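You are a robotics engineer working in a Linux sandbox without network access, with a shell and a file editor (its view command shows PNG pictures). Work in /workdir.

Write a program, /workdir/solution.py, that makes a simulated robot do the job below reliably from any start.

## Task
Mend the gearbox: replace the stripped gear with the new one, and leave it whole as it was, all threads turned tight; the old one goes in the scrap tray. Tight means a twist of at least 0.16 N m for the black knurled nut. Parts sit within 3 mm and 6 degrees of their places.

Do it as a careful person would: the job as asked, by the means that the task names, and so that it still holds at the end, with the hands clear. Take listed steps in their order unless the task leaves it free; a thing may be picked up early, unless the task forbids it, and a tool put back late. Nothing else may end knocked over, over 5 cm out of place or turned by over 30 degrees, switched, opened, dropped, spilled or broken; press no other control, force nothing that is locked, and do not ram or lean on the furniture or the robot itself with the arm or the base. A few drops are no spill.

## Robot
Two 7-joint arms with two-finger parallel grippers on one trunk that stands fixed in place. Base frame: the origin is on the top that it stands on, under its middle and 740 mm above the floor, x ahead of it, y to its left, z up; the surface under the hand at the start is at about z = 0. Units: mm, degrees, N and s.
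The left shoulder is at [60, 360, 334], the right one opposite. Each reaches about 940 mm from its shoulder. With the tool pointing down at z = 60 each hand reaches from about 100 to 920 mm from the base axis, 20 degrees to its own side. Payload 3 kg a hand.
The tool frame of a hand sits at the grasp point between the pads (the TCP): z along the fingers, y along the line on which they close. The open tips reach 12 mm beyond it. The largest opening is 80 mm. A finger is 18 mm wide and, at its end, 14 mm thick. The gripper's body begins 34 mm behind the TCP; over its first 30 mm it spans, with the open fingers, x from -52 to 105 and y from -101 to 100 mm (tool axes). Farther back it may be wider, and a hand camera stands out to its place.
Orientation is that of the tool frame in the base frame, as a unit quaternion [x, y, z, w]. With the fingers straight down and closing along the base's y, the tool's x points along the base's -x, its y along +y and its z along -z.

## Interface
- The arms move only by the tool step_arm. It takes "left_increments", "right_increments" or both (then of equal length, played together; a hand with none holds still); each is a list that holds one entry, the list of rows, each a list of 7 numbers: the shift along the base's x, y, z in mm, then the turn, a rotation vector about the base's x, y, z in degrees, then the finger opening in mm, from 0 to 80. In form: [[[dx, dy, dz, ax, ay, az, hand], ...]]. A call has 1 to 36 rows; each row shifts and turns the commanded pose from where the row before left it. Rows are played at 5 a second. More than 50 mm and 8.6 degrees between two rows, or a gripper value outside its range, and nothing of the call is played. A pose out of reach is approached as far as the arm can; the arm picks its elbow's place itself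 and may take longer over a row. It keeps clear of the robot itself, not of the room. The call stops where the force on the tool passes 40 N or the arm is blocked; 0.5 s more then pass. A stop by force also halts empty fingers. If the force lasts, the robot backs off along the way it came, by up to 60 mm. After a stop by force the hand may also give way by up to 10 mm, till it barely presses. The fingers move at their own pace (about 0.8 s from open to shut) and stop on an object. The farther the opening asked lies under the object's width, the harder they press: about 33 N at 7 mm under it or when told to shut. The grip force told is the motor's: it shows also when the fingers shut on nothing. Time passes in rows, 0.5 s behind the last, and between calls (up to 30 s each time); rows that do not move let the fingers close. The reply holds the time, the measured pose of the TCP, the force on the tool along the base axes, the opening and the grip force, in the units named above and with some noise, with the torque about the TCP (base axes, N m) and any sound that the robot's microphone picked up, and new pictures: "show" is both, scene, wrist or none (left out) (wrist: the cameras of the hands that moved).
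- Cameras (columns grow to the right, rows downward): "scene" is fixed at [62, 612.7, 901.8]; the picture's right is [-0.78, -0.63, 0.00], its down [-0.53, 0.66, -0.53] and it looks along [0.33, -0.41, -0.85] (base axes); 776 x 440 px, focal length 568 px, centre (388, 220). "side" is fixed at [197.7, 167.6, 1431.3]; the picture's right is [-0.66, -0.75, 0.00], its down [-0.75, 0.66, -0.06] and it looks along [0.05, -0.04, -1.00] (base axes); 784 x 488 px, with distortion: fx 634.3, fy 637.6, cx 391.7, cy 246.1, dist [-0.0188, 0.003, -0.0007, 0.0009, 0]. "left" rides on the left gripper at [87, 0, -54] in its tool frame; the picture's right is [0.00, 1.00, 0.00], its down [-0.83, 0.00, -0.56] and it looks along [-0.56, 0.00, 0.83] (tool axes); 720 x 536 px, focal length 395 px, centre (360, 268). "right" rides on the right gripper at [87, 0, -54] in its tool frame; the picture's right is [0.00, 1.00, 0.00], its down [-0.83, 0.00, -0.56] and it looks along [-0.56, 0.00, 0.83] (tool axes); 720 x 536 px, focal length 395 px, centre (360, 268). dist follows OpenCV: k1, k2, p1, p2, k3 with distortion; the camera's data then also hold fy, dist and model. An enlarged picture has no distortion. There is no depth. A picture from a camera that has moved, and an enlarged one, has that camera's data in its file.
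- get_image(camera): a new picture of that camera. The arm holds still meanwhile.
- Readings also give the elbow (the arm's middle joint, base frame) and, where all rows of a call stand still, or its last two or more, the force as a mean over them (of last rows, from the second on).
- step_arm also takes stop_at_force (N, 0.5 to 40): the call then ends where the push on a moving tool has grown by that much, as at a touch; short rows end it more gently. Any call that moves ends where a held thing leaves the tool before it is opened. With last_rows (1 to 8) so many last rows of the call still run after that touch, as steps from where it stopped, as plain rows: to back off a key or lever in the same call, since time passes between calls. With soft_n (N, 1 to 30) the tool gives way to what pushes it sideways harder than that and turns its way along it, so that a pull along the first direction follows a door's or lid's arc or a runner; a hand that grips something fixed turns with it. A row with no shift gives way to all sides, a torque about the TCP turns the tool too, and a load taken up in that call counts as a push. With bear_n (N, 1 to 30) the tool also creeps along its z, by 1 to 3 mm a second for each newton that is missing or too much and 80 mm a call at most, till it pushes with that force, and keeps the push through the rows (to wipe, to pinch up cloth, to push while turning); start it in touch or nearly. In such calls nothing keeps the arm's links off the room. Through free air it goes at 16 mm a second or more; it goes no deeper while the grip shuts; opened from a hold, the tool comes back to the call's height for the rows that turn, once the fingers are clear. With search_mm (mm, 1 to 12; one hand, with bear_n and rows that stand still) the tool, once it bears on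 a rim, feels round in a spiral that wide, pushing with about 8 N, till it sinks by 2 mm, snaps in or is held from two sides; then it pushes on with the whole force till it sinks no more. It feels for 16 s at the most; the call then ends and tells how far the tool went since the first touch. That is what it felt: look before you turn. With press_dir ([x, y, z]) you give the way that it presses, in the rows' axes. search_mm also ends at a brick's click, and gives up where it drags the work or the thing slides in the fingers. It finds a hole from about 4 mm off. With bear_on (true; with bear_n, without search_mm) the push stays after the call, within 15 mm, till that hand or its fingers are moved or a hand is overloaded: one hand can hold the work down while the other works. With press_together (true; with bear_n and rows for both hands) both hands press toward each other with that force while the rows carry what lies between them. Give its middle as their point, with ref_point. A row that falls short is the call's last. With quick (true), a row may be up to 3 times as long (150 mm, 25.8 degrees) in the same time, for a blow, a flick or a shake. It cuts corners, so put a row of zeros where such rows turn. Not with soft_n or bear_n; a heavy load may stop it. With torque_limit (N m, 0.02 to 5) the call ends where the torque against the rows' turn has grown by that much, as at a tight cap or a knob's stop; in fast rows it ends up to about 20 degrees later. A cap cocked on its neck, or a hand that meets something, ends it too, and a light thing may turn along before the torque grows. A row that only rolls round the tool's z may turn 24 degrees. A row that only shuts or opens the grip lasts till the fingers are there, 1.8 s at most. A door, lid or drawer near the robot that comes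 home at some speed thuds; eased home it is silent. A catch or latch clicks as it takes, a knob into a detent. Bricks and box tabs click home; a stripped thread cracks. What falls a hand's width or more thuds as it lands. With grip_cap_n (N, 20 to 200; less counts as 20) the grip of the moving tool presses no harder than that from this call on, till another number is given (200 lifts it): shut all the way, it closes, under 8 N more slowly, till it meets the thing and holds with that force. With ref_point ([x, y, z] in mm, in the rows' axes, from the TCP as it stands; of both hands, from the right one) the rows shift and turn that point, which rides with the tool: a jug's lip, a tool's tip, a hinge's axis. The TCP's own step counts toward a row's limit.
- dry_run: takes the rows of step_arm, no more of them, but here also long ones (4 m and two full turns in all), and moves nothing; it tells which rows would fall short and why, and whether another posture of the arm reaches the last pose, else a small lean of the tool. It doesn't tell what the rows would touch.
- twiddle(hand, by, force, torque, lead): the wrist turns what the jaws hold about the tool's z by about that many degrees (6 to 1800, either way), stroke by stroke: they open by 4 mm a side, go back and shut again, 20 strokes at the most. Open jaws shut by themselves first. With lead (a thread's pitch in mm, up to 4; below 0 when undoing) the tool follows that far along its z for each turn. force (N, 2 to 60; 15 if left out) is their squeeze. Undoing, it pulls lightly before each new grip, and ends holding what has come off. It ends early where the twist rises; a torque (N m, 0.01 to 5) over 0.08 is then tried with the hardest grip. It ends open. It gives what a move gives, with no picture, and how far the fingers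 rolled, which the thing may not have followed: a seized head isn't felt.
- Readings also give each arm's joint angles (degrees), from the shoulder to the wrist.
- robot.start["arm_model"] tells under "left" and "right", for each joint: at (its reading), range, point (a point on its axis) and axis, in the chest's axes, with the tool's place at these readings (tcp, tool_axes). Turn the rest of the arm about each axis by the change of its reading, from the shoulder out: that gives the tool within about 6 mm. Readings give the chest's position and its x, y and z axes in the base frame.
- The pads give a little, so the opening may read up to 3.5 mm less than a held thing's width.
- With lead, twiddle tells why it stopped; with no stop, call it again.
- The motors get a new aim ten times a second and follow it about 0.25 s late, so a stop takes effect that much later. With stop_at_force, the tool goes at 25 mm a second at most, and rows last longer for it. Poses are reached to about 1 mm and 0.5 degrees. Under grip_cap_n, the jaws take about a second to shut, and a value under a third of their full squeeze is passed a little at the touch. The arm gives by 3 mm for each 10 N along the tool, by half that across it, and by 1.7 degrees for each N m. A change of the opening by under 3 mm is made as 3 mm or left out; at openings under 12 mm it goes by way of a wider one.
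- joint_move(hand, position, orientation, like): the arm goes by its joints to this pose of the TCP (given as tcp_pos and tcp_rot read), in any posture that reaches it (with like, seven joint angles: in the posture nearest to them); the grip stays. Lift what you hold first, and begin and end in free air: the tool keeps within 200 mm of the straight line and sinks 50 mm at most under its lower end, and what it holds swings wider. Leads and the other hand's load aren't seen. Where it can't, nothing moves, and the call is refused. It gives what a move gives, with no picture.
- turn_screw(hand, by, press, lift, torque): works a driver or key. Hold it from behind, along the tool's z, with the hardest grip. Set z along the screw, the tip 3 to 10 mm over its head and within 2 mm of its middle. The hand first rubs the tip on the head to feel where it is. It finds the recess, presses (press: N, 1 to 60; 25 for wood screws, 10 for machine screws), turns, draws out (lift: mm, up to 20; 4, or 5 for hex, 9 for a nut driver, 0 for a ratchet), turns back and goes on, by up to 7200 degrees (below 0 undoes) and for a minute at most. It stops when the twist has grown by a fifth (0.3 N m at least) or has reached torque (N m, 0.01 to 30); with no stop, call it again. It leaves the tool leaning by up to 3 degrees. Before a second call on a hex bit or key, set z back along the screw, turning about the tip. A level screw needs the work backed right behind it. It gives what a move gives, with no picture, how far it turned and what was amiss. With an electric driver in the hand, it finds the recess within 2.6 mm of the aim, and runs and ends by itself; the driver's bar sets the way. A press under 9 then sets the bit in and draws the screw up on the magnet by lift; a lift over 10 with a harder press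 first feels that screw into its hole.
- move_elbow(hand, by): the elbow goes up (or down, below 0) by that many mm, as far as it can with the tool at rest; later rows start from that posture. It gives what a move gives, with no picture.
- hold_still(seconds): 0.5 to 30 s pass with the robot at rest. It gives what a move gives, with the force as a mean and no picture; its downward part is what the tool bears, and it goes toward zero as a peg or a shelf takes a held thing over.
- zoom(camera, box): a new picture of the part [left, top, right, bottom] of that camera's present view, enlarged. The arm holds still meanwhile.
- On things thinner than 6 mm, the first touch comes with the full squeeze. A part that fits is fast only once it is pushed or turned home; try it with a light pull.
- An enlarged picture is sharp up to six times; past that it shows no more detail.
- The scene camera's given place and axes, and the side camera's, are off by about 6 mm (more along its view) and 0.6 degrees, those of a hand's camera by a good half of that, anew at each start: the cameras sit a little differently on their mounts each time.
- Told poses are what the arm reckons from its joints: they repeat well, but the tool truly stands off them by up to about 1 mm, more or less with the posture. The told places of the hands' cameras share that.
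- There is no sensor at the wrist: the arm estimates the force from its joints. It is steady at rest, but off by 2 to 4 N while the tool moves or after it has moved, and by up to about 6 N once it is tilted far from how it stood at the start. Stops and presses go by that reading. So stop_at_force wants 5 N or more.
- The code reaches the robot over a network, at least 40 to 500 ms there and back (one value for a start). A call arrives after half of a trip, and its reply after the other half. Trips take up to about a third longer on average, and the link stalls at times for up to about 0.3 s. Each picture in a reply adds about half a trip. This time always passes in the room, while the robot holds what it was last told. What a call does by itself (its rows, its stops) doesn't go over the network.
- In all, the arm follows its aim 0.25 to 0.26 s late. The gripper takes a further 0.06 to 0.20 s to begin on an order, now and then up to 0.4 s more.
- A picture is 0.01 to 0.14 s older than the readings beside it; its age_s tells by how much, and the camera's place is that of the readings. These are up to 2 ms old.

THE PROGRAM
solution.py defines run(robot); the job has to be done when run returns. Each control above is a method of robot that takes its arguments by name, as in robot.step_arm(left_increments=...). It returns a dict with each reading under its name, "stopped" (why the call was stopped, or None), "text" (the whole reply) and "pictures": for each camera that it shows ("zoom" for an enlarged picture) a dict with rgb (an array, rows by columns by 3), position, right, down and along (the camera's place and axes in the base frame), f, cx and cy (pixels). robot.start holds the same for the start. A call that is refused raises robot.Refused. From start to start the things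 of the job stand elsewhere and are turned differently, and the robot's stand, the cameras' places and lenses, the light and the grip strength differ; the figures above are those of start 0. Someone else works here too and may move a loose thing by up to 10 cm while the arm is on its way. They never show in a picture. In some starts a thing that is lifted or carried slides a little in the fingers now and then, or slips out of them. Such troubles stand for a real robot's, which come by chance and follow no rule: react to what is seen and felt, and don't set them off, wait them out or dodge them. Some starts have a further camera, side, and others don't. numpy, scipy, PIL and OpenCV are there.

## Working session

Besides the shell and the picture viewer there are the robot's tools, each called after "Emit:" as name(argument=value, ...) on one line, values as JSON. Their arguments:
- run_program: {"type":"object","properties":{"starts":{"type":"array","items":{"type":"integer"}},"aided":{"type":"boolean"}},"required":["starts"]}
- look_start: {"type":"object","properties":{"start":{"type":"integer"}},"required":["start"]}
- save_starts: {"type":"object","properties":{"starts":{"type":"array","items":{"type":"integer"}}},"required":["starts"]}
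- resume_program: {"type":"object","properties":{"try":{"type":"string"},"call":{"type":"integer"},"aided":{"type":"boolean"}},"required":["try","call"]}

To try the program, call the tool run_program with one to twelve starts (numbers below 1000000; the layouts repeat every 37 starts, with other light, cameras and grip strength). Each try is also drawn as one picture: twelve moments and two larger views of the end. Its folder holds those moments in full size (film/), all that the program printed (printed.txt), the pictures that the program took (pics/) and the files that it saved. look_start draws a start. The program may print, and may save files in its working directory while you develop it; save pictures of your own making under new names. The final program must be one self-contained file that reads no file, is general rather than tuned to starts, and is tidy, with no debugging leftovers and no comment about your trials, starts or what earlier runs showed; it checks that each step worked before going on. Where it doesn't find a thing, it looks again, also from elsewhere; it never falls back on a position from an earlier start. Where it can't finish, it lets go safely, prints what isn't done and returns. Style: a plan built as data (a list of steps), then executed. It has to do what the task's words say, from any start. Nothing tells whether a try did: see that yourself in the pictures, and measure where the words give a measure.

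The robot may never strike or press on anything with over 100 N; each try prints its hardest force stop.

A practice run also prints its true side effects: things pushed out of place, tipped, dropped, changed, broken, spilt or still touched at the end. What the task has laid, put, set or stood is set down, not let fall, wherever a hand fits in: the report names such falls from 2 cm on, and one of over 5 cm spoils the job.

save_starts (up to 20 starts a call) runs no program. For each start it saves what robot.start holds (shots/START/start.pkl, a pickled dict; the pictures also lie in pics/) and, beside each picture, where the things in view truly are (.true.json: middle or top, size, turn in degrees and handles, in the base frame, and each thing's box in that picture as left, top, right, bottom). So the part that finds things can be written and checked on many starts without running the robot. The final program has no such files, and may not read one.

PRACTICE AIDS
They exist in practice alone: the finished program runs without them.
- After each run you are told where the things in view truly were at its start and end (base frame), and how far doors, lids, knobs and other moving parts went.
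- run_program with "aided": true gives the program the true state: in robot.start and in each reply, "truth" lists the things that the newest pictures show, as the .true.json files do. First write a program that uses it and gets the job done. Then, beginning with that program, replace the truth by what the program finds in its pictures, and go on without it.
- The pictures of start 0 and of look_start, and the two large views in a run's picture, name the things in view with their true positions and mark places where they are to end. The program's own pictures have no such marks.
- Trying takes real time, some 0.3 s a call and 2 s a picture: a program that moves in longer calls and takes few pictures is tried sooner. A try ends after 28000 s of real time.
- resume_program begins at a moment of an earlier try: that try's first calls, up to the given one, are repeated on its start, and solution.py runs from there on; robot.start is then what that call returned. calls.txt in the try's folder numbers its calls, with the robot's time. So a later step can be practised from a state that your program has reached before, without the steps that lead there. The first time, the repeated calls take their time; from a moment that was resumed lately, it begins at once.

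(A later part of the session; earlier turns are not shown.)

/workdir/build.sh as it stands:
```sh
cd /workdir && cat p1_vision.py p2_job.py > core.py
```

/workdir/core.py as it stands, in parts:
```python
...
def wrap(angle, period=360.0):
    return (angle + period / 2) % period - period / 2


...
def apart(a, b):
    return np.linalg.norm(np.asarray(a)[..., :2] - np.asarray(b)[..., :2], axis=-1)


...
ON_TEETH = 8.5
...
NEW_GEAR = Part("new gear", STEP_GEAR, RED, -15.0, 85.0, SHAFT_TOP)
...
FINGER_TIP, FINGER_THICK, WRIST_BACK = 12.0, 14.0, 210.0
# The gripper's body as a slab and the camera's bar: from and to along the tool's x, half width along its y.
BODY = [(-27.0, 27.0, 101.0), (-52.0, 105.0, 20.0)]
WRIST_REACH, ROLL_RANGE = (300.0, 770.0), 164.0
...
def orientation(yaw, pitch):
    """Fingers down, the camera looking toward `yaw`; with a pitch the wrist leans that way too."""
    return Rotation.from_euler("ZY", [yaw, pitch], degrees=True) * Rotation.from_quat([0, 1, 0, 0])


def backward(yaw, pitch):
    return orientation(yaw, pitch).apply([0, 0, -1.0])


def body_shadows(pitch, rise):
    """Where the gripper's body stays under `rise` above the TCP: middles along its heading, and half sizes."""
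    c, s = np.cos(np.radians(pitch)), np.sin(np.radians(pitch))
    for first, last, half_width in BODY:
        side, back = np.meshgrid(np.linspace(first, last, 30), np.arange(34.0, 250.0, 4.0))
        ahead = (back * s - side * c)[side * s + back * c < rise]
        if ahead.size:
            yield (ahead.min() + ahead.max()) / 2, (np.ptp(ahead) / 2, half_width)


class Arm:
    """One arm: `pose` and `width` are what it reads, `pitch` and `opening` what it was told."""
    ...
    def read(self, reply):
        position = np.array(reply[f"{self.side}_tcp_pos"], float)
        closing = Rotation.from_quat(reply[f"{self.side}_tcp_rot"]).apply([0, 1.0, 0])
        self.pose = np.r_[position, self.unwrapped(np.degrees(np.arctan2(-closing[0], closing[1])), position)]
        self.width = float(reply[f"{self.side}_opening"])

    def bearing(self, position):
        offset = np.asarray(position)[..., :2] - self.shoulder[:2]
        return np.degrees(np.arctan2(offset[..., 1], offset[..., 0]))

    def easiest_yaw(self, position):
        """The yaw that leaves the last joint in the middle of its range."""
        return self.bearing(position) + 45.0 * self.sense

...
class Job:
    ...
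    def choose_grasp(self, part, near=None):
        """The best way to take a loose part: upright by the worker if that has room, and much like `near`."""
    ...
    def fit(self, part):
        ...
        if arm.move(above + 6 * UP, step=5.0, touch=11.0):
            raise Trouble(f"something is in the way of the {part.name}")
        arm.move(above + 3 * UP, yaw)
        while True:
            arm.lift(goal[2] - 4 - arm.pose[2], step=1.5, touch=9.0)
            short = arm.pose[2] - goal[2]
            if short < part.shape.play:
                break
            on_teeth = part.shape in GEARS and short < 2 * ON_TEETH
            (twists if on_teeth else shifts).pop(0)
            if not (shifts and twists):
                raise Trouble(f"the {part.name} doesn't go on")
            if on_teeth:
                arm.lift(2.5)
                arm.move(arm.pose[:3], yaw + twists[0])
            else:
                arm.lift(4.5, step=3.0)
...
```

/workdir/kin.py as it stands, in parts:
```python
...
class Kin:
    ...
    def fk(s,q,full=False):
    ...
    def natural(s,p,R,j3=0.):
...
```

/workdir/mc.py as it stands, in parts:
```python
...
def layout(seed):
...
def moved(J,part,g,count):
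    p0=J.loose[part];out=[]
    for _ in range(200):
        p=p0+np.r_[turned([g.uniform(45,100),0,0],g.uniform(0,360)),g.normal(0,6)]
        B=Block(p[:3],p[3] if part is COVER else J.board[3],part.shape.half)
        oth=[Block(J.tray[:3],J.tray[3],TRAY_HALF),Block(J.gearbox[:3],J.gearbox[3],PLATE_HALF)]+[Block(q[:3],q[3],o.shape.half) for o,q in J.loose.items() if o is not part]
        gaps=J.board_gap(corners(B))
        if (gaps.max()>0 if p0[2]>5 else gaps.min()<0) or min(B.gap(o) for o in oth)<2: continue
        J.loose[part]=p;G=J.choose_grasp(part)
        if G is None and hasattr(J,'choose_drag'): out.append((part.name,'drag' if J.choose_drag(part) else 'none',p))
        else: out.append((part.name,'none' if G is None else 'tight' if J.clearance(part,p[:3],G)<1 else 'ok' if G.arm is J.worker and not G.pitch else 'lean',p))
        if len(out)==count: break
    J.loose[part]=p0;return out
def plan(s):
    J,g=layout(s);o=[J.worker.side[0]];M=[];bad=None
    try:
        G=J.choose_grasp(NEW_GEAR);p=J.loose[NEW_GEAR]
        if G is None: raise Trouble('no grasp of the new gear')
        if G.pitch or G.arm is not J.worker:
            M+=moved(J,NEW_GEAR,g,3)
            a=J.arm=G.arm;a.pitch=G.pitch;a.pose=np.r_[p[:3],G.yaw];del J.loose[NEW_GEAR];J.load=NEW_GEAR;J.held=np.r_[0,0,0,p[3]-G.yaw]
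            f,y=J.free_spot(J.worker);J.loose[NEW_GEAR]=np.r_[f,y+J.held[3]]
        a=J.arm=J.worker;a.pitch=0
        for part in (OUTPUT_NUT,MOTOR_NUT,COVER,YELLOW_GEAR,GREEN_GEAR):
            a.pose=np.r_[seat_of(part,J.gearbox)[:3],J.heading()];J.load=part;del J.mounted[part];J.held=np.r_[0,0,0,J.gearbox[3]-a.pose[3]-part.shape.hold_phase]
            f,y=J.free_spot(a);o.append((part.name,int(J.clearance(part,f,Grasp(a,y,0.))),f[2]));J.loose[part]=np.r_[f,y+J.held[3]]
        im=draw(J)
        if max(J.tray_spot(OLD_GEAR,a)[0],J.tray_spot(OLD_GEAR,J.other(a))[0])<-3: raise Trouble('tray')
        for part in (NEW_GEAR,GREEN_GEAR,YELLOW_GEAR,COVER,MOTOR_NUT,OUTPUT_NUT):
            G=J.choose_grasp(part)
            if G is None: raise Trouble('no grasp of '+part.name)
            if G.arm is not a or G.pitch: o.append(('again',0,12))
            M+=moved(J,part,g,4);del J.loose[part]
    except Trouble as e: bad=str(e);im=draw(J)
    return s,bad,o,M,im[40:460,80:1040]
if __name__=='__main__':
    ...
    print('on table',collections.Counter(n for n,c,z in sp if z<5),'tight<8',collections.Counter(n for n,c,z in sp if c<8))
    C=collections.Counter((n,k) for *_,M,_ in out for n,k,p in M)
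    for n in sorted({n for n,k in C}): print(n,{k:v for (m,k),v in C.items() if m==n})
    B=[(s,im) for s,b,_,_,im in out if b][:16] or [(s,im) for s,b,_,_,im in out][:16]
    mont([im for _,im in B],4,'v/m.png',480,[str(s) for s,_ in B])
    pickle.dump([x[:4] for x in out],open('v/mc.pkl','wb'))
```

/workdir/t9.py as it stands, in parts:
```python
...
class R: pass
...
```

View /workdir/v/m.png

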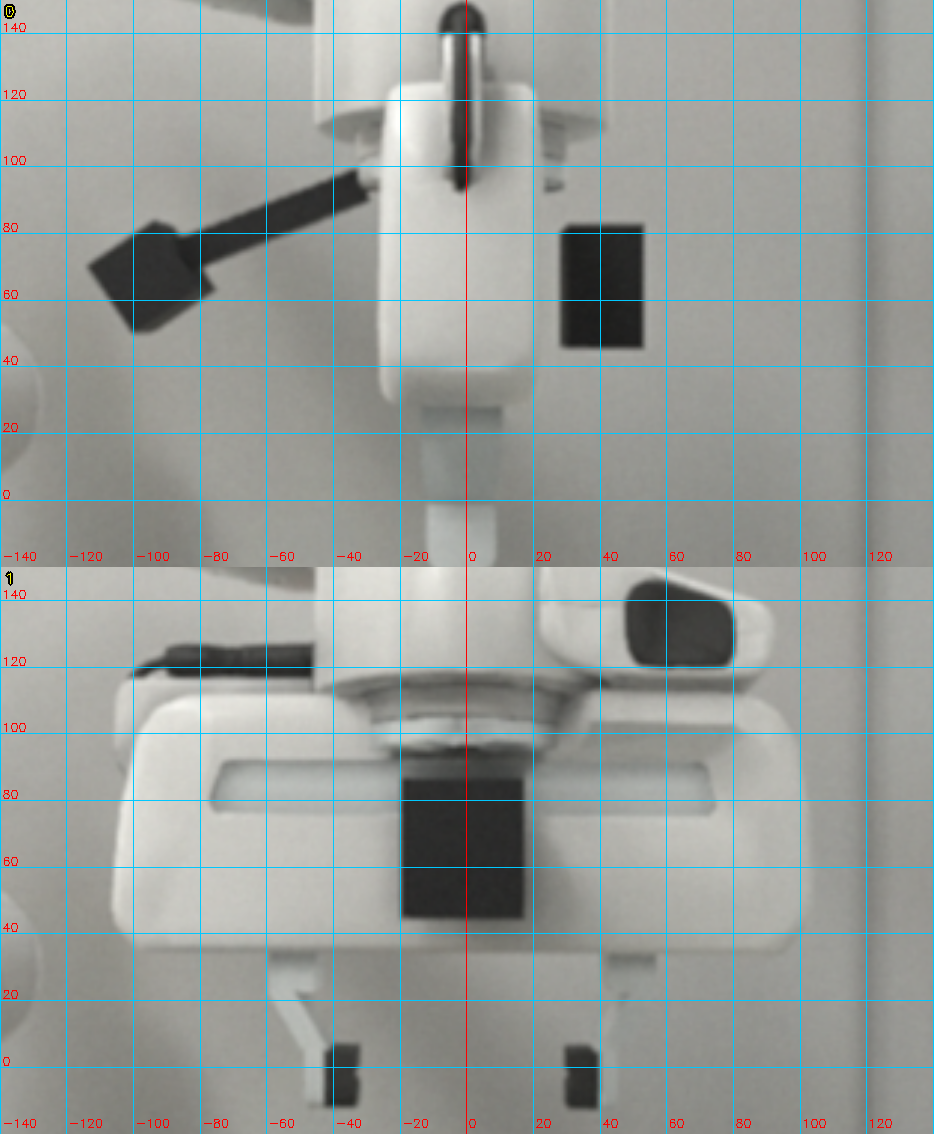

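```bash
cd /workdir && python3 - <<'E'
s=open('p2_job.py').read()
def rep(a,b):
    global s
    assert s.count(a)==1,(s.count(a),a)
    s=s.replace(a,b)
rep('''# The gripper's body as a slab and the camera's bar: from and to along the tool's x, half width along its y.
BODY = [(-27.0, 27.0, 101.0), (-52.0, 105.0, 20.0)]''','''# The gripper's slab, camera bar and flange: from and to along the tool's x, half width, distance behind the TCP.
BODY = [(-21.0, 21.0, 102.0, 34.0), (-53.0, 108.0, 19.0, 45.0), (-45.0, 45.0, 45.0, 112.0)]''')
rep('''    for first, last, half_width in BODY:
        side, back = np.meshgrid(np.linspace(first, last, 30), np.arange(34.0, 250.0, 4.0))''','''    for first, last, half_width, behind in BODY:
        side, back = np.meshgrid(np.linspace(first, last, 30), np.arange(behind, 250.0, 4.0))''')
rep('''short < 2 * ON_TEETH''','''short < (ON_TEETH + part.pin_top - seat[2]) / 2''')
open('p2_job.py','w').write(s)
E
sh build.sh
python3 - <<'E'
s=open('/workdir/mc.py').read()
s=s.replace('''        J.loose[part]=p;G=J.choose_grasp(part)
''','''        J.loose[part]=p;G=J.choose_grasp(part);J.cases.append((part.name,{k.name:v for k,v in J.loose.items()}))
''').replace("J,g=layout(s);o=","J,g=layout(s);J.cases=[('first',{'new gear':J.loose[NEW_GEAR]})];o=").replace("return s,bad,o,M,im[40:460,80:1040]","return s,bad,o,M,im[40:460,80:1040],J.cases")
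s=s.replace("for *_,M,_ in out","for *_,M,_,_ in out").replace("for s,b,_,_,im in out","for s,b,_,_,im,_ in out").replace("x[:4] for x in out","x[:4]+x[5:] for x in out").replace("Pool(4)","Pool(2)")
open('/workdir/mc.py','w').write(s)
E
cat > t31.py <<'E'
# joint limits for leaning in any direction
import pickle,numpy as np,collections
from kin import Kin
from core import *
import core
from t9 import R
r=R();r.start=pickle.load(open('shots/0/start.pkl','rb'));g=np.random.default_rng(0)
np.set_printoptions(precision=0,suppress=True,linewidth=200)
for side in('left','right'):
    A=Arm(r,side);K=Kin(r.start,side);Q=[]
    while len(Q)<250:
        p=np.r_[g.uniform(190,480),g.uniform(-400,500),g.choice([28,215])];yaw=g.uniform(0,360);pitch=g.choice([28,40])
        w=p+WRIST_BACK*backward(yaw,pitch);out=apart(w,A.shoulder)
        if not(300<out<770 and abs(wrap(yaw-A.easiest_yaw(w)))<146): continue
        q,e=K.natural(p,orientation(yaw,pitch));q[6]=(q[6]+45+180)%360-180-45
        P=K.fk(q,True)[3]
        Q.append(np.r_[abs(wrap(yaw-A.bearing(p))),np.minimum(q-K.rng[:,0],K.rng[:,1]-q),e,out,P[5][2]])
    Q=np.array(Q)
    for a in 0,50,90,130:
        m=(Q[:,0]>=a)&(Q[:,0]<a+(50 if a in(0,130) else 40));print(side,a,m.sum(),'min margin',Q[m,1:8].min(0),'err',Q[m,8].max(),'bad',((Q[m,1:8].min(1)<3)|(Q[m,8]>1)).sum(),Q[m][(Q[m,1:8].min(1)<3)|(Q[m,8]>1),9])
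E
python3 t31.py; OMP_NUM_THREADS=1 timeout 540 python3 mc.py 0 140
```

```text
left 0 96 min margin [ 79.  29. 164.   5. 127.  63.  91.] err 0.04723224787347794 bad 0 []
left 50 69 min margin [ 81.  35. 164.   8.  98.  64.  59.] err 0.04959228514652729 bad 0 []
left 90 47 min margin [ 83.  33. 164.   6.  60.  57.  39.] err 0.044143827519296366 bad 0 []
left 130 38 min margin [ 84.  28. 164.   7.   1. -18.  -1.] err 2.575915535447955 bad 5 [370. 347. 339. 342. 645.]
right 0 78 min margin [ 83.  34. 164.   7. 138.  69.  82.] err 0.04641554141377484 bad 0 []
right 50 69 min margin [ 81.  33. 164.   6. 101.  63.  63.] err 0.0491980529638738 bad 0 []
right 90 55 min margin [ 82.  32. 164.   6.  53.  55.  50.] err 0.04905880730105439 bad 0 []
right 130 48 min margin [ 84.  30. 164.   6.  16.  -7.  -4.] err 0.04665903650701666 bad 5 [422. 356. 458. 376. 402.]
Counter({None: 127, 'no grasp of the new gear': 13}) [7, 18, 36, 37, 39, 40, 53, 60, 70, 79, 87, 112, 115] 527 s
on table Counter() tight<8 Counter()
cover {'tight': 27, 'ok': 240, 'lean': 160, 'none': 77}
green gear {'ok': 139, 'lean': 267, 'tight': 47, 'none': 52}
new gear {'ok': 281, 'tight': 22, 'none': 41, 'lean': 419}
nut at the motor's end {'lean': 151, 'ok': 260, 'tight': 45, 'none': 52}
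nut at the output end {'ok': 261, 'none': 49, 'tight': 39, 'lean': 159}
yellow gear {'ok': 306, 'lean': 156, 'tight': 23, 'none': 23}
```

```bash
cd /workdir; ls; cat solution.py; cat build.sh; wc -l p1_vision.py p2_job.py core.py; cat dev.py
```

```text
__pycache__
build.sh
core.py
data.py
dbg.py
dev.py
dump.py
dump2.py
dump3.py
exp.py
exp2.py
kin.py
lib0.py
mc.py
mont.py
old_gather.py
p1_v024.bak
p1_vision.py
p2_job.py
p2_v024.bak
p2_v026.bak
pics
runs
shots
solution.py
start0
t1.py
t10.py
t11.py
t12.py
t13.py
t14.py
t15.py
t16.py
t17.py
t18.py
t19.py
t2.py
t20.py
t21.py
t22.py
t23.py
t24.py
t25.py
t26.py
t27.py
t28.py
t29.py
t3.py
t30.py
t31.py
t4.py
t5.py
t6.py
t7.py
t8.py
t9.py
truth.py
v
vis.py
import sys;sys.path.insert(0,'/workdir')
from exp2 import run
cd /workdir && cat p1_vision.py p2_job.py > core.py
   402 p1_vision.py
   804 p2_job.py
  1206 core.py
  2412 total
# development wrapper: logs every reply (log.pkl) and traces the program (trace.txt)
import sys,time,functools,traceback,pickle
sys.path.insert(0,'/workdir')
import numpy as np
from lib0 import Log,extra
np.set_printoptions(precision=1,suppress=True,linewidth=200)
class TLog(Log):
    def __init__(s,robot):
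        super().__init__(robot);s.t=robot.start['t'];s.tr=open('trace.txt','w');s.depth=0;s.truth=None
    def say(s,*a): print('%4d %6.1f'%(s.n,s.t),' '*s.depth,*a,file=s.tr,flush=True)
    def __getattr__(s,name):
        def call(**kw):
            try: rep=getattr(s.r,name)(**kw)
            except s.Refused as e: s.say('REFUSED',name,kw.get('position'),e);raise
            s.n+=1;pickle.dump((name,kw,rep),s.f);s.f.flush();s.t=rep.get('t',s.t)
            if rep.get('truth'): s.truth=rep['truth']
            if name!='get_image':
                h=kw.get('hand') or ('left' if 'left_increments' in kw else 'right')
                rows=kw.get(h+'_increments');d=np.sum(rows[0],0)[[0,1,2,5]] if rows else ''
                lim={k:v for k,v in kw.items() if k in('stop_at_force','torque_limit','bear_n')}
                s.say('.',h[0],name[:4],d,*lim.values(),'p',rep[h+'_tcp_pos'],'F',rep[h+'_ft_force'],'Mz',rep[h+'_moment'][2],'op',rep[h+'_opening'],
                      np.array(rep[h+'_joint angles']).round().astype(int) if name=='joint_move' else '',(rep['stopped'] or '')[-60:],extra(rep)[:200])
            return rep
        return call
def show(v,core):
    if isinstance(v,core.Part): return v.name
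    if isinstance(v,core.Arm): return v.side
    if isinstance(v,core.Grasp): return '<%s y%.0f p%.0f>'%(v.arm.side,v.yaw,v.pitch)
    if isinstance(v,(tuple,list)): return '('+', '.join(show(x,core) for x in v)+')'
    if isinstance(v,np.ndarray): return str(v) if v.size<12 else '..'
    if isinstance(v,float): return '%.2f'%v
    if isinstance(v,(int,str,bool,np.bool_)) or v is None: return str(v)
    return '..'
QUIET={'on_board','board_gap','obstacles','clearance','stud_reach','heading','other','use','open_ground','seat_twist','strain','best_spot','go_over','attempt','tray_spot','in_tray','ground','has_slipped','see_load','turn_nut'}
def instrument(core,robot):
    L=TLog(robot)
    def wrapf(f,name,method):
        @functools.wraps(f)
        def g(*a,**k):
            args=' '.join(show(x,core) for x in a[1:] if show(x,core)!='..')
            if method: L.say(name,args)
            L.depth+=1
            try: r=f(*a,**k)
            except core.Trouble as e:
                if not getattr(e,'told',0): L.say('TROUBLE in',name,':',e);e.told=1;print('%d t%.0f %s: %s'%(L.n,L.t,name,str(e)[:70]))
                raise
            finally: L.depth-=1
            if r is not None or not method: L.say(name,'' if method else args,'->',show(r,core))
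            return r
        return g
    for n,f in list(vars(core.Job).items()):
        if callable(f) and not n.startswith('_') and n not in QUIET and not isinstance(f,staticmethod): setattr(core.Job,n,wrapf(f,n,True))
    for n in('sight_gearbox','fit_mount','glimpse','sight'): setattr(core,n,wrapf(getattr(core,n),n,False))
    return L
def main(robot,entry=None):
    import core,shutil
    shutil.copy('/workdir/core.py','core_used.txt')
    L=instrument(core,robot);t=time.time()
    try: (entry or core.run)(L)
    except Exception: L.say(traceback.format_exc());print(traceback.format_exc()[-600:])
    print('real %.0f s'%(time.time()-t))
```

```bash
cd /workdir; sed -n 1,420p p2_job.py
```

```text
# ---------------------------------------------------------------- moving

TRAVEL_Z, SWING_Z, LOOK_Z = 185.0, 215.0, 165.0
FINGER_TIP, FINGER_THICK, WRIST_BACK = 12.0, 14.0, 210.0
# The gripper's slab, camera bar and flange: from and to along the tool's x, half width, distance behind the TCP.
BODY = [(-21.0, 21.0, 102.0, 34.0), (-53.0, 108.0, 19.0, 45.0), (-45.0, 45.0, 45.0, 112.0)]
WRIST_REACH, ROLL_RANGE = (300.0, 770.0), 164.0
WRIST_FROM_OTHER_ARM, TCP_FROM_OTHER_ARM = 240.0, 195.0
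# With the wrist closer than ELBOW_LEVEL the elbow stands out behind the shoulder, and a wall may be near.
ELBOW_LEVEL, ELBOW_ROOM = 390.0, 40.0
REST = {"left": (380.0, 600.0, 450.0), "right": (340.0, -350.0, 700.0)}


class Trouble(Exception):
    """A step didn't work out."""


def orientation(yaw, pitch):
    """Fingers down, the camera looking toward `yaw`; with a pitch the wrist leans that way too."""
    return Rotation.from_euler("ZY", [yaw, pitch], degrees=True) * Rotation.from_quat([0, 1, 0, 0])


def backward(yaw, pitch):
    return orientation(yaw, pitch).apply([0, 0, -1.0])


def body_shadows(pitch, rise):
    """Where the gripper's body stays under `rise` above the TCP: middles along its heading, and half sizes."""
    c, s = np.cos(np.radians(pitch)), np.sin(np.radians(pitch))
    for first, last, half_width, behind in BODY:
        side, back = np.meshgrid(np.linspace(first, last, 30), np.arange(behind, 250.0, 4.0))
        ahead = (back * s - side * c)[side * s + back * c < rise]
        if ahead.size:
            yield (ahead.min() + ahead.max()) / 2, (np.ptp(ahead) / 2, half_width)


class Arm:
    """One arm: `pose` and `width` are what it reads, `pitch` and `opening` what it was told."""

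    def __init__(self, robot, side):
        model = robot.start["arm_model"][side]
        self.robot, self.side = robot, side
        self.shoulder = np.array(model["point"][0], float) + robot.start["chest position"]
        self.sense = np.sign(model["axis"][0][2])
        self.mount, self.resting, self.pitch, self.opening = None, False, 0.0, 80.0
        self.read(robot.start)
        eye, axes = View(robot.start["pictures"][side], np.zeros(6)).told
        self.tcp_from_camera = axes @ (self.pose[:3] - eye)

    def read(self, reply):
        position = np.array(reply[f"{self.side}_tcp_pos"], float)
        closing = Rotation.from_quat(reply[f"{self.side}_tcp_rot"]).apply([0, 1.0, 0])
        self.pose = np.r_[position, self.unwrapped(np.degrees(np.arctan2(-closing[0], closing[1])), position)]
        self.width = float(reply[f"{self.side}_opening"])

    def bearing(self, position):
        offset = np.asarray(position)[..., :2] - self.shoulder[:2]
        return np.degrees(np.arctan2(offset[..., 1], offset[..., 0]))

    def easiest_yaw(self, position):
        """The yaw that leaves the last joint in the middle of its range."""
        return self.bearing(position) + 45.0 * self.sense

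    def unwrapped(self, yaw, position, period=360.0):
        middle = self.easiest_yaw(position)
        return middle + wrap(yaw - middle, period)

    def reaches(self, position, yaw, pitch=0.0):
        wrist = position + WRIST_BACK * backward(yaw, pitch)
        out, other = apart(wrist, self.shoulder), self.shoulder * [1, -1, 1]
        elbow_right = (ELBOW_LEVEL - out) * np.sin(np.radians(self.bearing(wrist))) * (self.side == "right")
        return ((WRIST_REACH[0] < out) & (out < WRIST_REACH[1]) & (elbow_right < ELBOW_ROOM)
                & (apart(wrist, other) > WRIST_FROM_OTHER_ARM) & (apart(position, other) > TCP_FROM_OTHER_ARM)
                & (np.abs(wrap(yaw - self.easiest_yaw(wrist))) < ROLL_RANGE - 18)
                & ((pitch <= 15) | (np.abs(wrap(yaw - self.bearing(position))) < 50)))

    def stretch(self, position, yaw, pitch):
        """By how much a pose that the arm reaches lies outside its comfortable range."""
        wrist, other = position + WRIST_BACK * backward(yaw, pitch), self.shoulder * [1, -1, 1]
        out = apart(wrist, self.shoulder)
        return (np.maximum(360 - out, 0) + np.maximum(out - 710, 0)
                + np.maximum(300 - apart(wrist, other), 0) + np.maximum(260 - apart(position, other), 0))

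    def swing(self, position, yaw, pitch=0.0):
        """Takes the empty hand there by the joints, high above everything, into an easy posture."""
        self.rise(SWING_Z)
        position = np.array(position, float)
        bearing = self.bearing(position + WRIST_BACK * backward(yaw, pitch))
        yaw = self.unwrapped(yaw, position)
        like = [self.sense * bearing, 0.0, 0.0, 135.0, 0.0, 50.0, self.sense * (bearing - yaw)]
        try:
            reply = self.robot.joint_move(hand=self.side, position=position.tolist(), like=[float(q) for q in like],
                                          orientation=orientation(yaw, pitch).as_quat().tolist())
        except self.robot.Refused as refusal:
            raise Trouble(f"the {self.side} arm can't get there") from refusal
        self.read(reply)
        self.pitch, self.resting = pitch, False
        if reply["stopped"] or np.linalg.norm(self.pose[:3] - position) > 8:
            raise Trouble(f"the {self.side} arm was held up on its way")

    def rest(self):
        if not self.resting:
            self.swing(REST[self.side], 0.0)
            self.resting = True

    def rows(self, shift=(0, 0, 0), turn=0.0, step=30.0, turn_step=8.0):
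        count = int(max(1, np.ceil(np.linalg.norm(shift) / step), np.ceil(abs(turn) / turn_step)))
        return [[*(np.asarray(shift, float) / count).tolist(), 0.0, 0.0, float(turn) / count, self.opening]] * count

    def play(self, rows, **limit):
        """Plays the rows and lets the arm settle. Tells whether the limit ended them."""
        rows = rows + self.rows()
        for first in range(0, len(rows), 36):
            reply = self.robot.step_arm(**{f"{self.side}_increments": [rows[first:first + 36]]}, **limit)
            self.read(reply)
            if reply["stopped"]:
                if "stop_at_force" in limit and any(word in reply["stopped"] for word in ("asked", "limit")):
                    return True
                raise Trouble(reply["stopped"])
        return False

    def move(self, position, yaw=None, step=30.0, touch=None):
        """A straight move. With `touch` it ends at that force, and tells whether it did."""
        turn = 0.0 if yaw is None else self.unwrapped(yaw, position) - self.pose[3]
        if self.play(self.rows(position - self.pose[:3], turn, step), **{"stop_at_force": touch} if touch else {}):
            return True
        if np.linalg.norm(self.pose[:3] - position) > 10:
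            raise Trouble(f"the {self.side} arm doesn't reach that far")
        return False

    def lift(self, by, **options):
        return self.move(self.pose[:3] + by * UP, **options)

    def rise(self, z):
        if self.pose[2] < z - 2:
            self.lift(z - self.pose[2])

    def grip(self, opening, squeeze=200.0):
        self.opening = float(opening)
        self.play(self.rows(), grip_cap_n=squeeze)

    def look(self):
        picture = self.robot.get_image(camera=self.side)["pictures"][self.side]
        view = View(picture, np.zeros(6) if self.mount is None else self.mount)
        self.pose = np.r_[view.told[0] + self.tcp_from_camera @ view.told[1], self.pose[3]]
        return view


# ---------------------------------------------------------------- the job

OVERVIEWS = [((330.0, 50.0, 520.0), 0.0), ((350.0, -120.0, 470.0), 20.0), ((360.0, 160.0, 470.0), 20.0)]
# Places from which the camera is measured: turn from the heading, back, aside, height, pitch.
UPRIGHT_VIEWS = [(0, 0, 0, 300, 15), (-90, 0, 0, 230, 0), (90, 0, 0, 230, 0),
                 (0, 20, 70, 230, 0), (0, 20, -70, 230, 0), (0, 45, 0, SWING_Z, 0)]
LEANING_VIEWS = [(0, 0, 0, 270, 30), (-50, 0, 0, 250, 30), (50, 0, 0, 250, 30), (0, 0, 50, 230, 40), (0, 0, -50, 230, 40)]
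PITCHES = (0.0, 15.0, -15.0, 28.0, 40.0)
GOOD_SCORE, SLIDE = 0.3, 1.5
# With this squeeze the pads slip round a nut at about twice the twist that it needs.
NUT_SQUEEZE, NUT_LOOSE = 28.0, 30.0
TRIES = 6
# Where a part is tried that lands on top of its pin: distances from the pin's seen place, and directions.
FEELING = [(0.0, [0]), (1.1, [180, 0, 120, 300, 60, 240]), (2.1, range(0, 360, 36))]


@dataclass
class Grasp:
    arm: Arm
    yaw: float
    pitch: float

    def hold(self, part):
        return part.shape.leaning_hold if self.pitch else part.shape.hold

    def resembles(self, other):
        return (self.arm, self.pitch) == (other.arm, other.pitch) and abs(wrap(self.yaw - other.yaw)) < 25


class Job:
    """What is known of the scene, and the steps that the plan is made of."""

    def __init__(self, robot):
        self.left, self.right = Arm(robot, "left"), Arm(robot, "right")
        self.arm = self.worker = self.right
        self.board = self.gearbox = self.tray = None
        self.mounted = {part: 0.0 for part in (OLD_GEAR, GREEN_GEAR, YELLOW_GEAR, COVER, MOTOR_NUT, OUTPUT_NUT)}
        self.loose = {}
        self.load = self.held = self.held_seen = None
        self.bad_spots, self.failed_grasps = [], []

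    # -- where things are

    def board_gap(self, places):
        return Block(self.board[:3], self.board[3], BOARD_HALF).gap(Block(places, self.board[3], (0, 0)))

    def on_board(self, places, margin=0.0):
        return self.board_gap(places) < margin

    def in_tray(self, place):
        return Block(self.tray[:3], self.tray[3], TRAY_HALF).gap(Block(place[:3], 0.0, (0, 0))) < 0

    def ground(self, place):
        return TRAY_FLOOR if self.in_tray(place) else BOARD_TOP if self.on_board(place[:3]) else 0.0

    def obstacles(self, without=None):
        """All that the hand has to keep off; what lies beyond the board's ends and far side counts as tall."""
        box, tray, tall = self.gearbox, self.tray, GEARBOX_TOP
        blocks = [Block(box[:3], box[3], PLATE_HALF, PLATE_TOP), Block(box[:3], box[3], COVER_HALF, tall),
                  Block(np.zeros(3), 0.0, (65, 65), tall),
                  Block(placed([0, BOARD_HALF[1] + 150, 0], self.board), self.board[3], (600, 100), tall)]
        blocks += [Block(placed([end * (BOARD_HALF[0] + 115), 0, 0], self.board), self.board[3], (100, 300), tall)
                   for end in (-1, 1)]
        blocks += [Block(tray[:3] + turned([TRAY_HALF[0] - 3, 0, 0], tray[3] + turn), tray[3] + turn,
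                         (3, TRAY_HALF[1]), TRAY_TOP) for turn in (0, 90, 180, 270)]
        return blocks + [Block(pose[:3], pose[3], part.shape.half, pose[2] + part.shape.height)
                         for part, pose in self.loose.items() if part is not without]

    def clearance(self, part, foot, grasp):
        """How far the hand keeps from everything else when it holds the part with its foot there."""
        hold, least = grasp.hold(part), np.inf
        z = np.max(foot[..., 2]) + hold.height
        fingers = Block(foot, grasp.yaw, (24 if grasp.pitch else 9, hold.opening / 2 + FINGER_THICK - 3))
        for block in self.obstacles(part):
            if block.top > z - FINGER_TIP:
                least = np.minimum(least, block.gap(fingers))
            for ahead, half in body_shadows(grasp.pitch, block.top + 3 - z):
                least = np.minimum(least, block.gap(Block(foot + turned([ahead, 0, 0], grasp.yaw), grasp.yaw, half)))
        return least

    def stud_reach(self, arm):
        return min(apart(seat_of(nut, self.gearbox), arm.shoulder) for nut in (MOTOR_NUT, OUTPUT_NUT))

    def heading(self):
        """The worker's yaw at the gearbox: along it, the fingers closing across."""
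        return self.worker.unwrapped(self.gearbox[3], self.gearbox, 180.0)

    def other(self, arm):
        return self.left if arm is self.right else self.right

    def use(self, arm):
        self.other(arm).rest()
        self.arm = arm
        if arm.mount is None:
            self.measure_camera(arm)
        return arm

    def survey(self):
        """Finds the board, the gearbox, the tray and the new gear from high above."""
        self.left.rest()
        for position, yaw in OVERVIEWS:
            self.right.swing(position, yaw, 15.0)
            if self.read_overview(self.right.look()):
                self.worker = max(self.left, self.right, key=self.stud_reach)
                return
        raise Trouble("the kit isn't all in sight")

    def read_overview(self, view):
        below = raised(OVERVIEWS[0][0], 0.0)
        score, self.board = search(view, view.blueness(), MAT, below, (120, 240), np.arange(-111, -68, 1.5), 4.0)
        if score < 0.2:
            return False
        span = BOARD_HALF[1] + 60, BOARD_HALF[0] + 40
        score, box = search(view, view.tone(RED), PLATE, self.board, span, np.arange(0, 180, 2.0), 2.5, self.on_board)
        if score < 0.45:
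            return False
        yellow = view.tone(YELLOWISH)
        self.gearbox = max((box + [0, 0, 0, turn] for turn in (0, 180)), key=lambda pose: np.mean(
            view.sample(yellow, view.project(placed(HUB.points * [0.7, 0.7, 1], seat_of(YELLOW_GEAR, pose)))[None])))
        self.tray = self.sight_tray(view, self.board, span)
        if self.tray is None:
            return False
        score, self.loose[NEW_GEAR] = glimpse(view, NEW_GEAR, raised(self.board, BOARD_TOP), span, self.open_ground(NEW_GEAR, view))
        return score > 0.5

    @staticmethod
    def sight_tray(view, near, span):
        score, pose = search(view, view.tone(REDDISH), TRAY, raised(near, 0.0), span, np.arange(0, 90, 2.0), 2.0)
        return pose if score > 0.5 else None

    def open_ground(self, part, view, tried=()):
        """Tells at which places the part could lie in view without being one of the other things."""
        taken = [pose for other, pose in self.loose.items() if other is not part] + list(tried)

        def allowed(places):
            free = [self.on_board(places, 15.0)] + [apart(places, pose) > 18 for pose in taken]
            for z, half in (PLATE_TOP, PLATE_HALF), (STUD_TOP, COVER_HALF):
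                crossing = places + (view.eye - places) * (z - BOARD_TOP - part.shape.height) / (view.eye[2] - BOARD_TOP)
                free.append(Block(self.gearbox[:3], self.gearbox[3], half).gap(Block(crossing, 0.0, (0, 0))) > 0)
            return np.all(free, axis=0)

        return allowed

    def measure_camera(self, arm):
        """Finds how the hand's camera really sits, from views of the gearbox with the hand turned and shifted."""
        upright = arm is self.worker
        views, poses = [], []
        for turn, back, aside, z, pitch in UPRIGHT_VIEWS if upright else LEANING_VIEWS:
            easiest = arm.easiest_yaw(self.gearbox)
            yaw = (self.heading() if upright else arm.bearing(self.gearbox)) + turn
            yaw = np.clip(yaw, easiest - ROLL_RANGE + 12, easiest + ROLL_RANGE - 12)
            try:
                arm.swing(self.gearbox[:3] + turned([-back, aside, z], yaw), yaw, pitch)
            except Trouble:
                continue
            view, heights = arm.look(), np.arange(-12, 13, 4.0)
            pose = sight_gearbox(view, self.gearbox, 18, 3, heights)
            if pose is None:
                pose = sight_gearbox(view, self.gearbox, 130, 45, heights[1::2])
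                if pose is None:
                    continue
                views, poses = [], []
            self.gearbox = pose * [1, 1, 0, 1]
            views.append(view)
            poses.append(pose)
        if len(views) < 4:
            raise Trouble("too few views of the gearbox")
        mount, gearbox, share = fit_mount(views, poses, YELLOW_GEAR in self.mounted)
        if share < 0.6:
            raise Trouble("the views of the gearbox don't agree")
        arm.mount, self.gearbox = mount, gearbox

    def go_over(self, position, yaw, pitch=0.0):
        """Brings the hand there from above: by the joints when it is empty, else in a straight line."""
        arm = self.arm
        if self.load is None and (arm.pitch != pitch or apart(arm.pose, position) > 30 or abs(wrap(yaw - arm.pose[3])) > 30):
            arm.swing(raised(position, max(position[2], SWING_Z)), yaw, pitch)
        arm.rise(min(position[2], TRAVEL_Z))
        if np.linalg.norm(arm.pose[:3] - position) > 2 or abs(wrap(yaw - arm.pose[3])) > 1:
            arm.move(position, yaw)

    def look_at_gearbox(self):
        """Measures the gearbox from just above it and returns that view."""
        if self.load is None:
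            if self.stud_reach(self.worker) < WRIST_REACH[0]:
                self.worker = max(self.left, self.right, key=self.stud_reach)
            self.use(self.worker)
        close = 45, SWING_Z if self.load is COVER else TRAVEL_Z
        for back, z in close, close, (20, 300), close, (70, 240), close:
            self.go_over(self.gearbox[:3] + turned([-back, 0, z], self.heading()), self.heading())
            view = self.arm.look()
            pose = sight_gearbox(view, self.gearbox, 8, 3)
            pose = sight_gearbox(view, self.gearbox, 130, 45) if pose is None else pose
            if pose is not None:
                moved, self.gearbox = relative(self.gearbox, pose), pose
                if (back, z) == close and apart(moved, np.zeros(2)) < 12 and abs(moved[3]) < 8:
                    return view
        raise Trouble("the gearbox isn't in sight")

    # -- taking and leaving parts

    def seat_twist(self, part, pose, yaw):
        """How far off its heading the worker will be turned at the gearbox if it takes the part with that yaw."""
        return wrap(yaw - pose[3] - part.shape.hold_phase - self.heading() + self.gearbox[3], part.shape.period)

    def choose_grasp(self, part, near=None):
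        """The best way to take a loose part: upright by the worker if that has room, and much like `near`."""
        pose, shape, best = self.loose[part], part.shape, (np.inf, None)
        for arm, pitch in product((self.left, self.right), PITCHES):
            for yaw in pose[3] + shape.hold_phase + np.arange(0, 360, shape.hold_period):
                if not arm.reaches(pose[:3], yaw, pitch):
                    continue
                grasp = Grasp(arm, arm.unwrapped(yaw, pose), pitch)
                room = self.clearance(part, pose[:3], grasp)
                awkward = wrap(yaw - arm.bearing(pose)) if pitch > 15 else grasp.yaw - arm.easiest_yaw(pose)
                cost = 0 if arm is self.worker and not pitch else 16 + 2 * (arm is not self.worker) + abs(pitch) / 10
                cost += 5 * max(5 - room, 0) - 0.4 * min(room, 15) + arm.stretch(pose[:3], yaw, pitch) / 12
                cost += abs(awkward) / 30 + abs(self.seat_twist(part, pose, yaw)) / 8
                cost += 10 * sum(map(grasp.resembles, self.failed_grasps)) - 4 * bool(near and grasp.resembles(near))
                if room > -4 and cost < best[0]:
                    best = cost, grasp
        return best[1]

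    def find(self, part):
        """Hovers over a loose part and measures it. Returns the grasp that the hand is set for."""
        tried = []
        for _ in range(10):
            grasp, near = self.choose_grasp(part), self.loose[part]
            if grasp is None:
                tried.append(near)
                self.loose[part] = self.scan(part, tried)
                continue
            arm, back = self.use(grasp.arm), 30 if part is COVER else 0
            try:
                self.go_over(raised(near, LOOK_Z) - turned([back, 0, 0], grasp.yaw), grasp.yaw, grasp.pitch)
            except Trouble:
                self.failed_grasps.append(grasp)
                continue
            view = arm.look()
            _, rough = glimpse(view, part, raised(near, self.ground(near)), 14)
            score, pose = sight(view, part, rough)
            if score > GOOD_SCORE:
                self.loose[part] = pose
                final = self.choose_grasp(part, grasp)
                if final and (final.arm, final.pitch) == (arm, grasp.pitch):
                    return final
                continue
            tried.append(near)
            score, pose = sight(view, part, glimpse(view, part, near, 130, self.open_ground(part, view))[1])
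            self.loose[part] = pose if score > GOOD_SCORE else self.scan(part, tried)
        raise Trouble(f"the {part.name} isn't where a hand gets at it")

    def scan(self, part, tried):
        """The likeliest place of a lost part, as seen from high above."""
        arm, best = self.use(self.right), []
        for position, yaw in OVERVIEWS:
            arm.swing(position, yaw, 15.0)
            view = arm.look()
            span = BOARD_HALF[1] + 60, BOARD_HALF[0] + 40
            best.append(glimpse(view, part, raised(self.board, BOARD_TOP), span, self.open_ground(part, view, tried)))
            if best[-1][0] > 0.6:
                break
        return max(best, key=lambda result: result[0])[1]

    def close_on(self, part, pose, grasp):
        """Goes down round the part and grips it."""
        arm, hold = grasp.arm, grasp.hold(part)
        goal, above = pose[:3] + hold.height * UP, pose[:3] + (part.shape.height + FINGER_TIP + 8) * UP
        arm.opening = hold.opening
        arm.move(raised(goal, min(arm.pose[2], TRAVEL_Z)), grasp.yaw)
```

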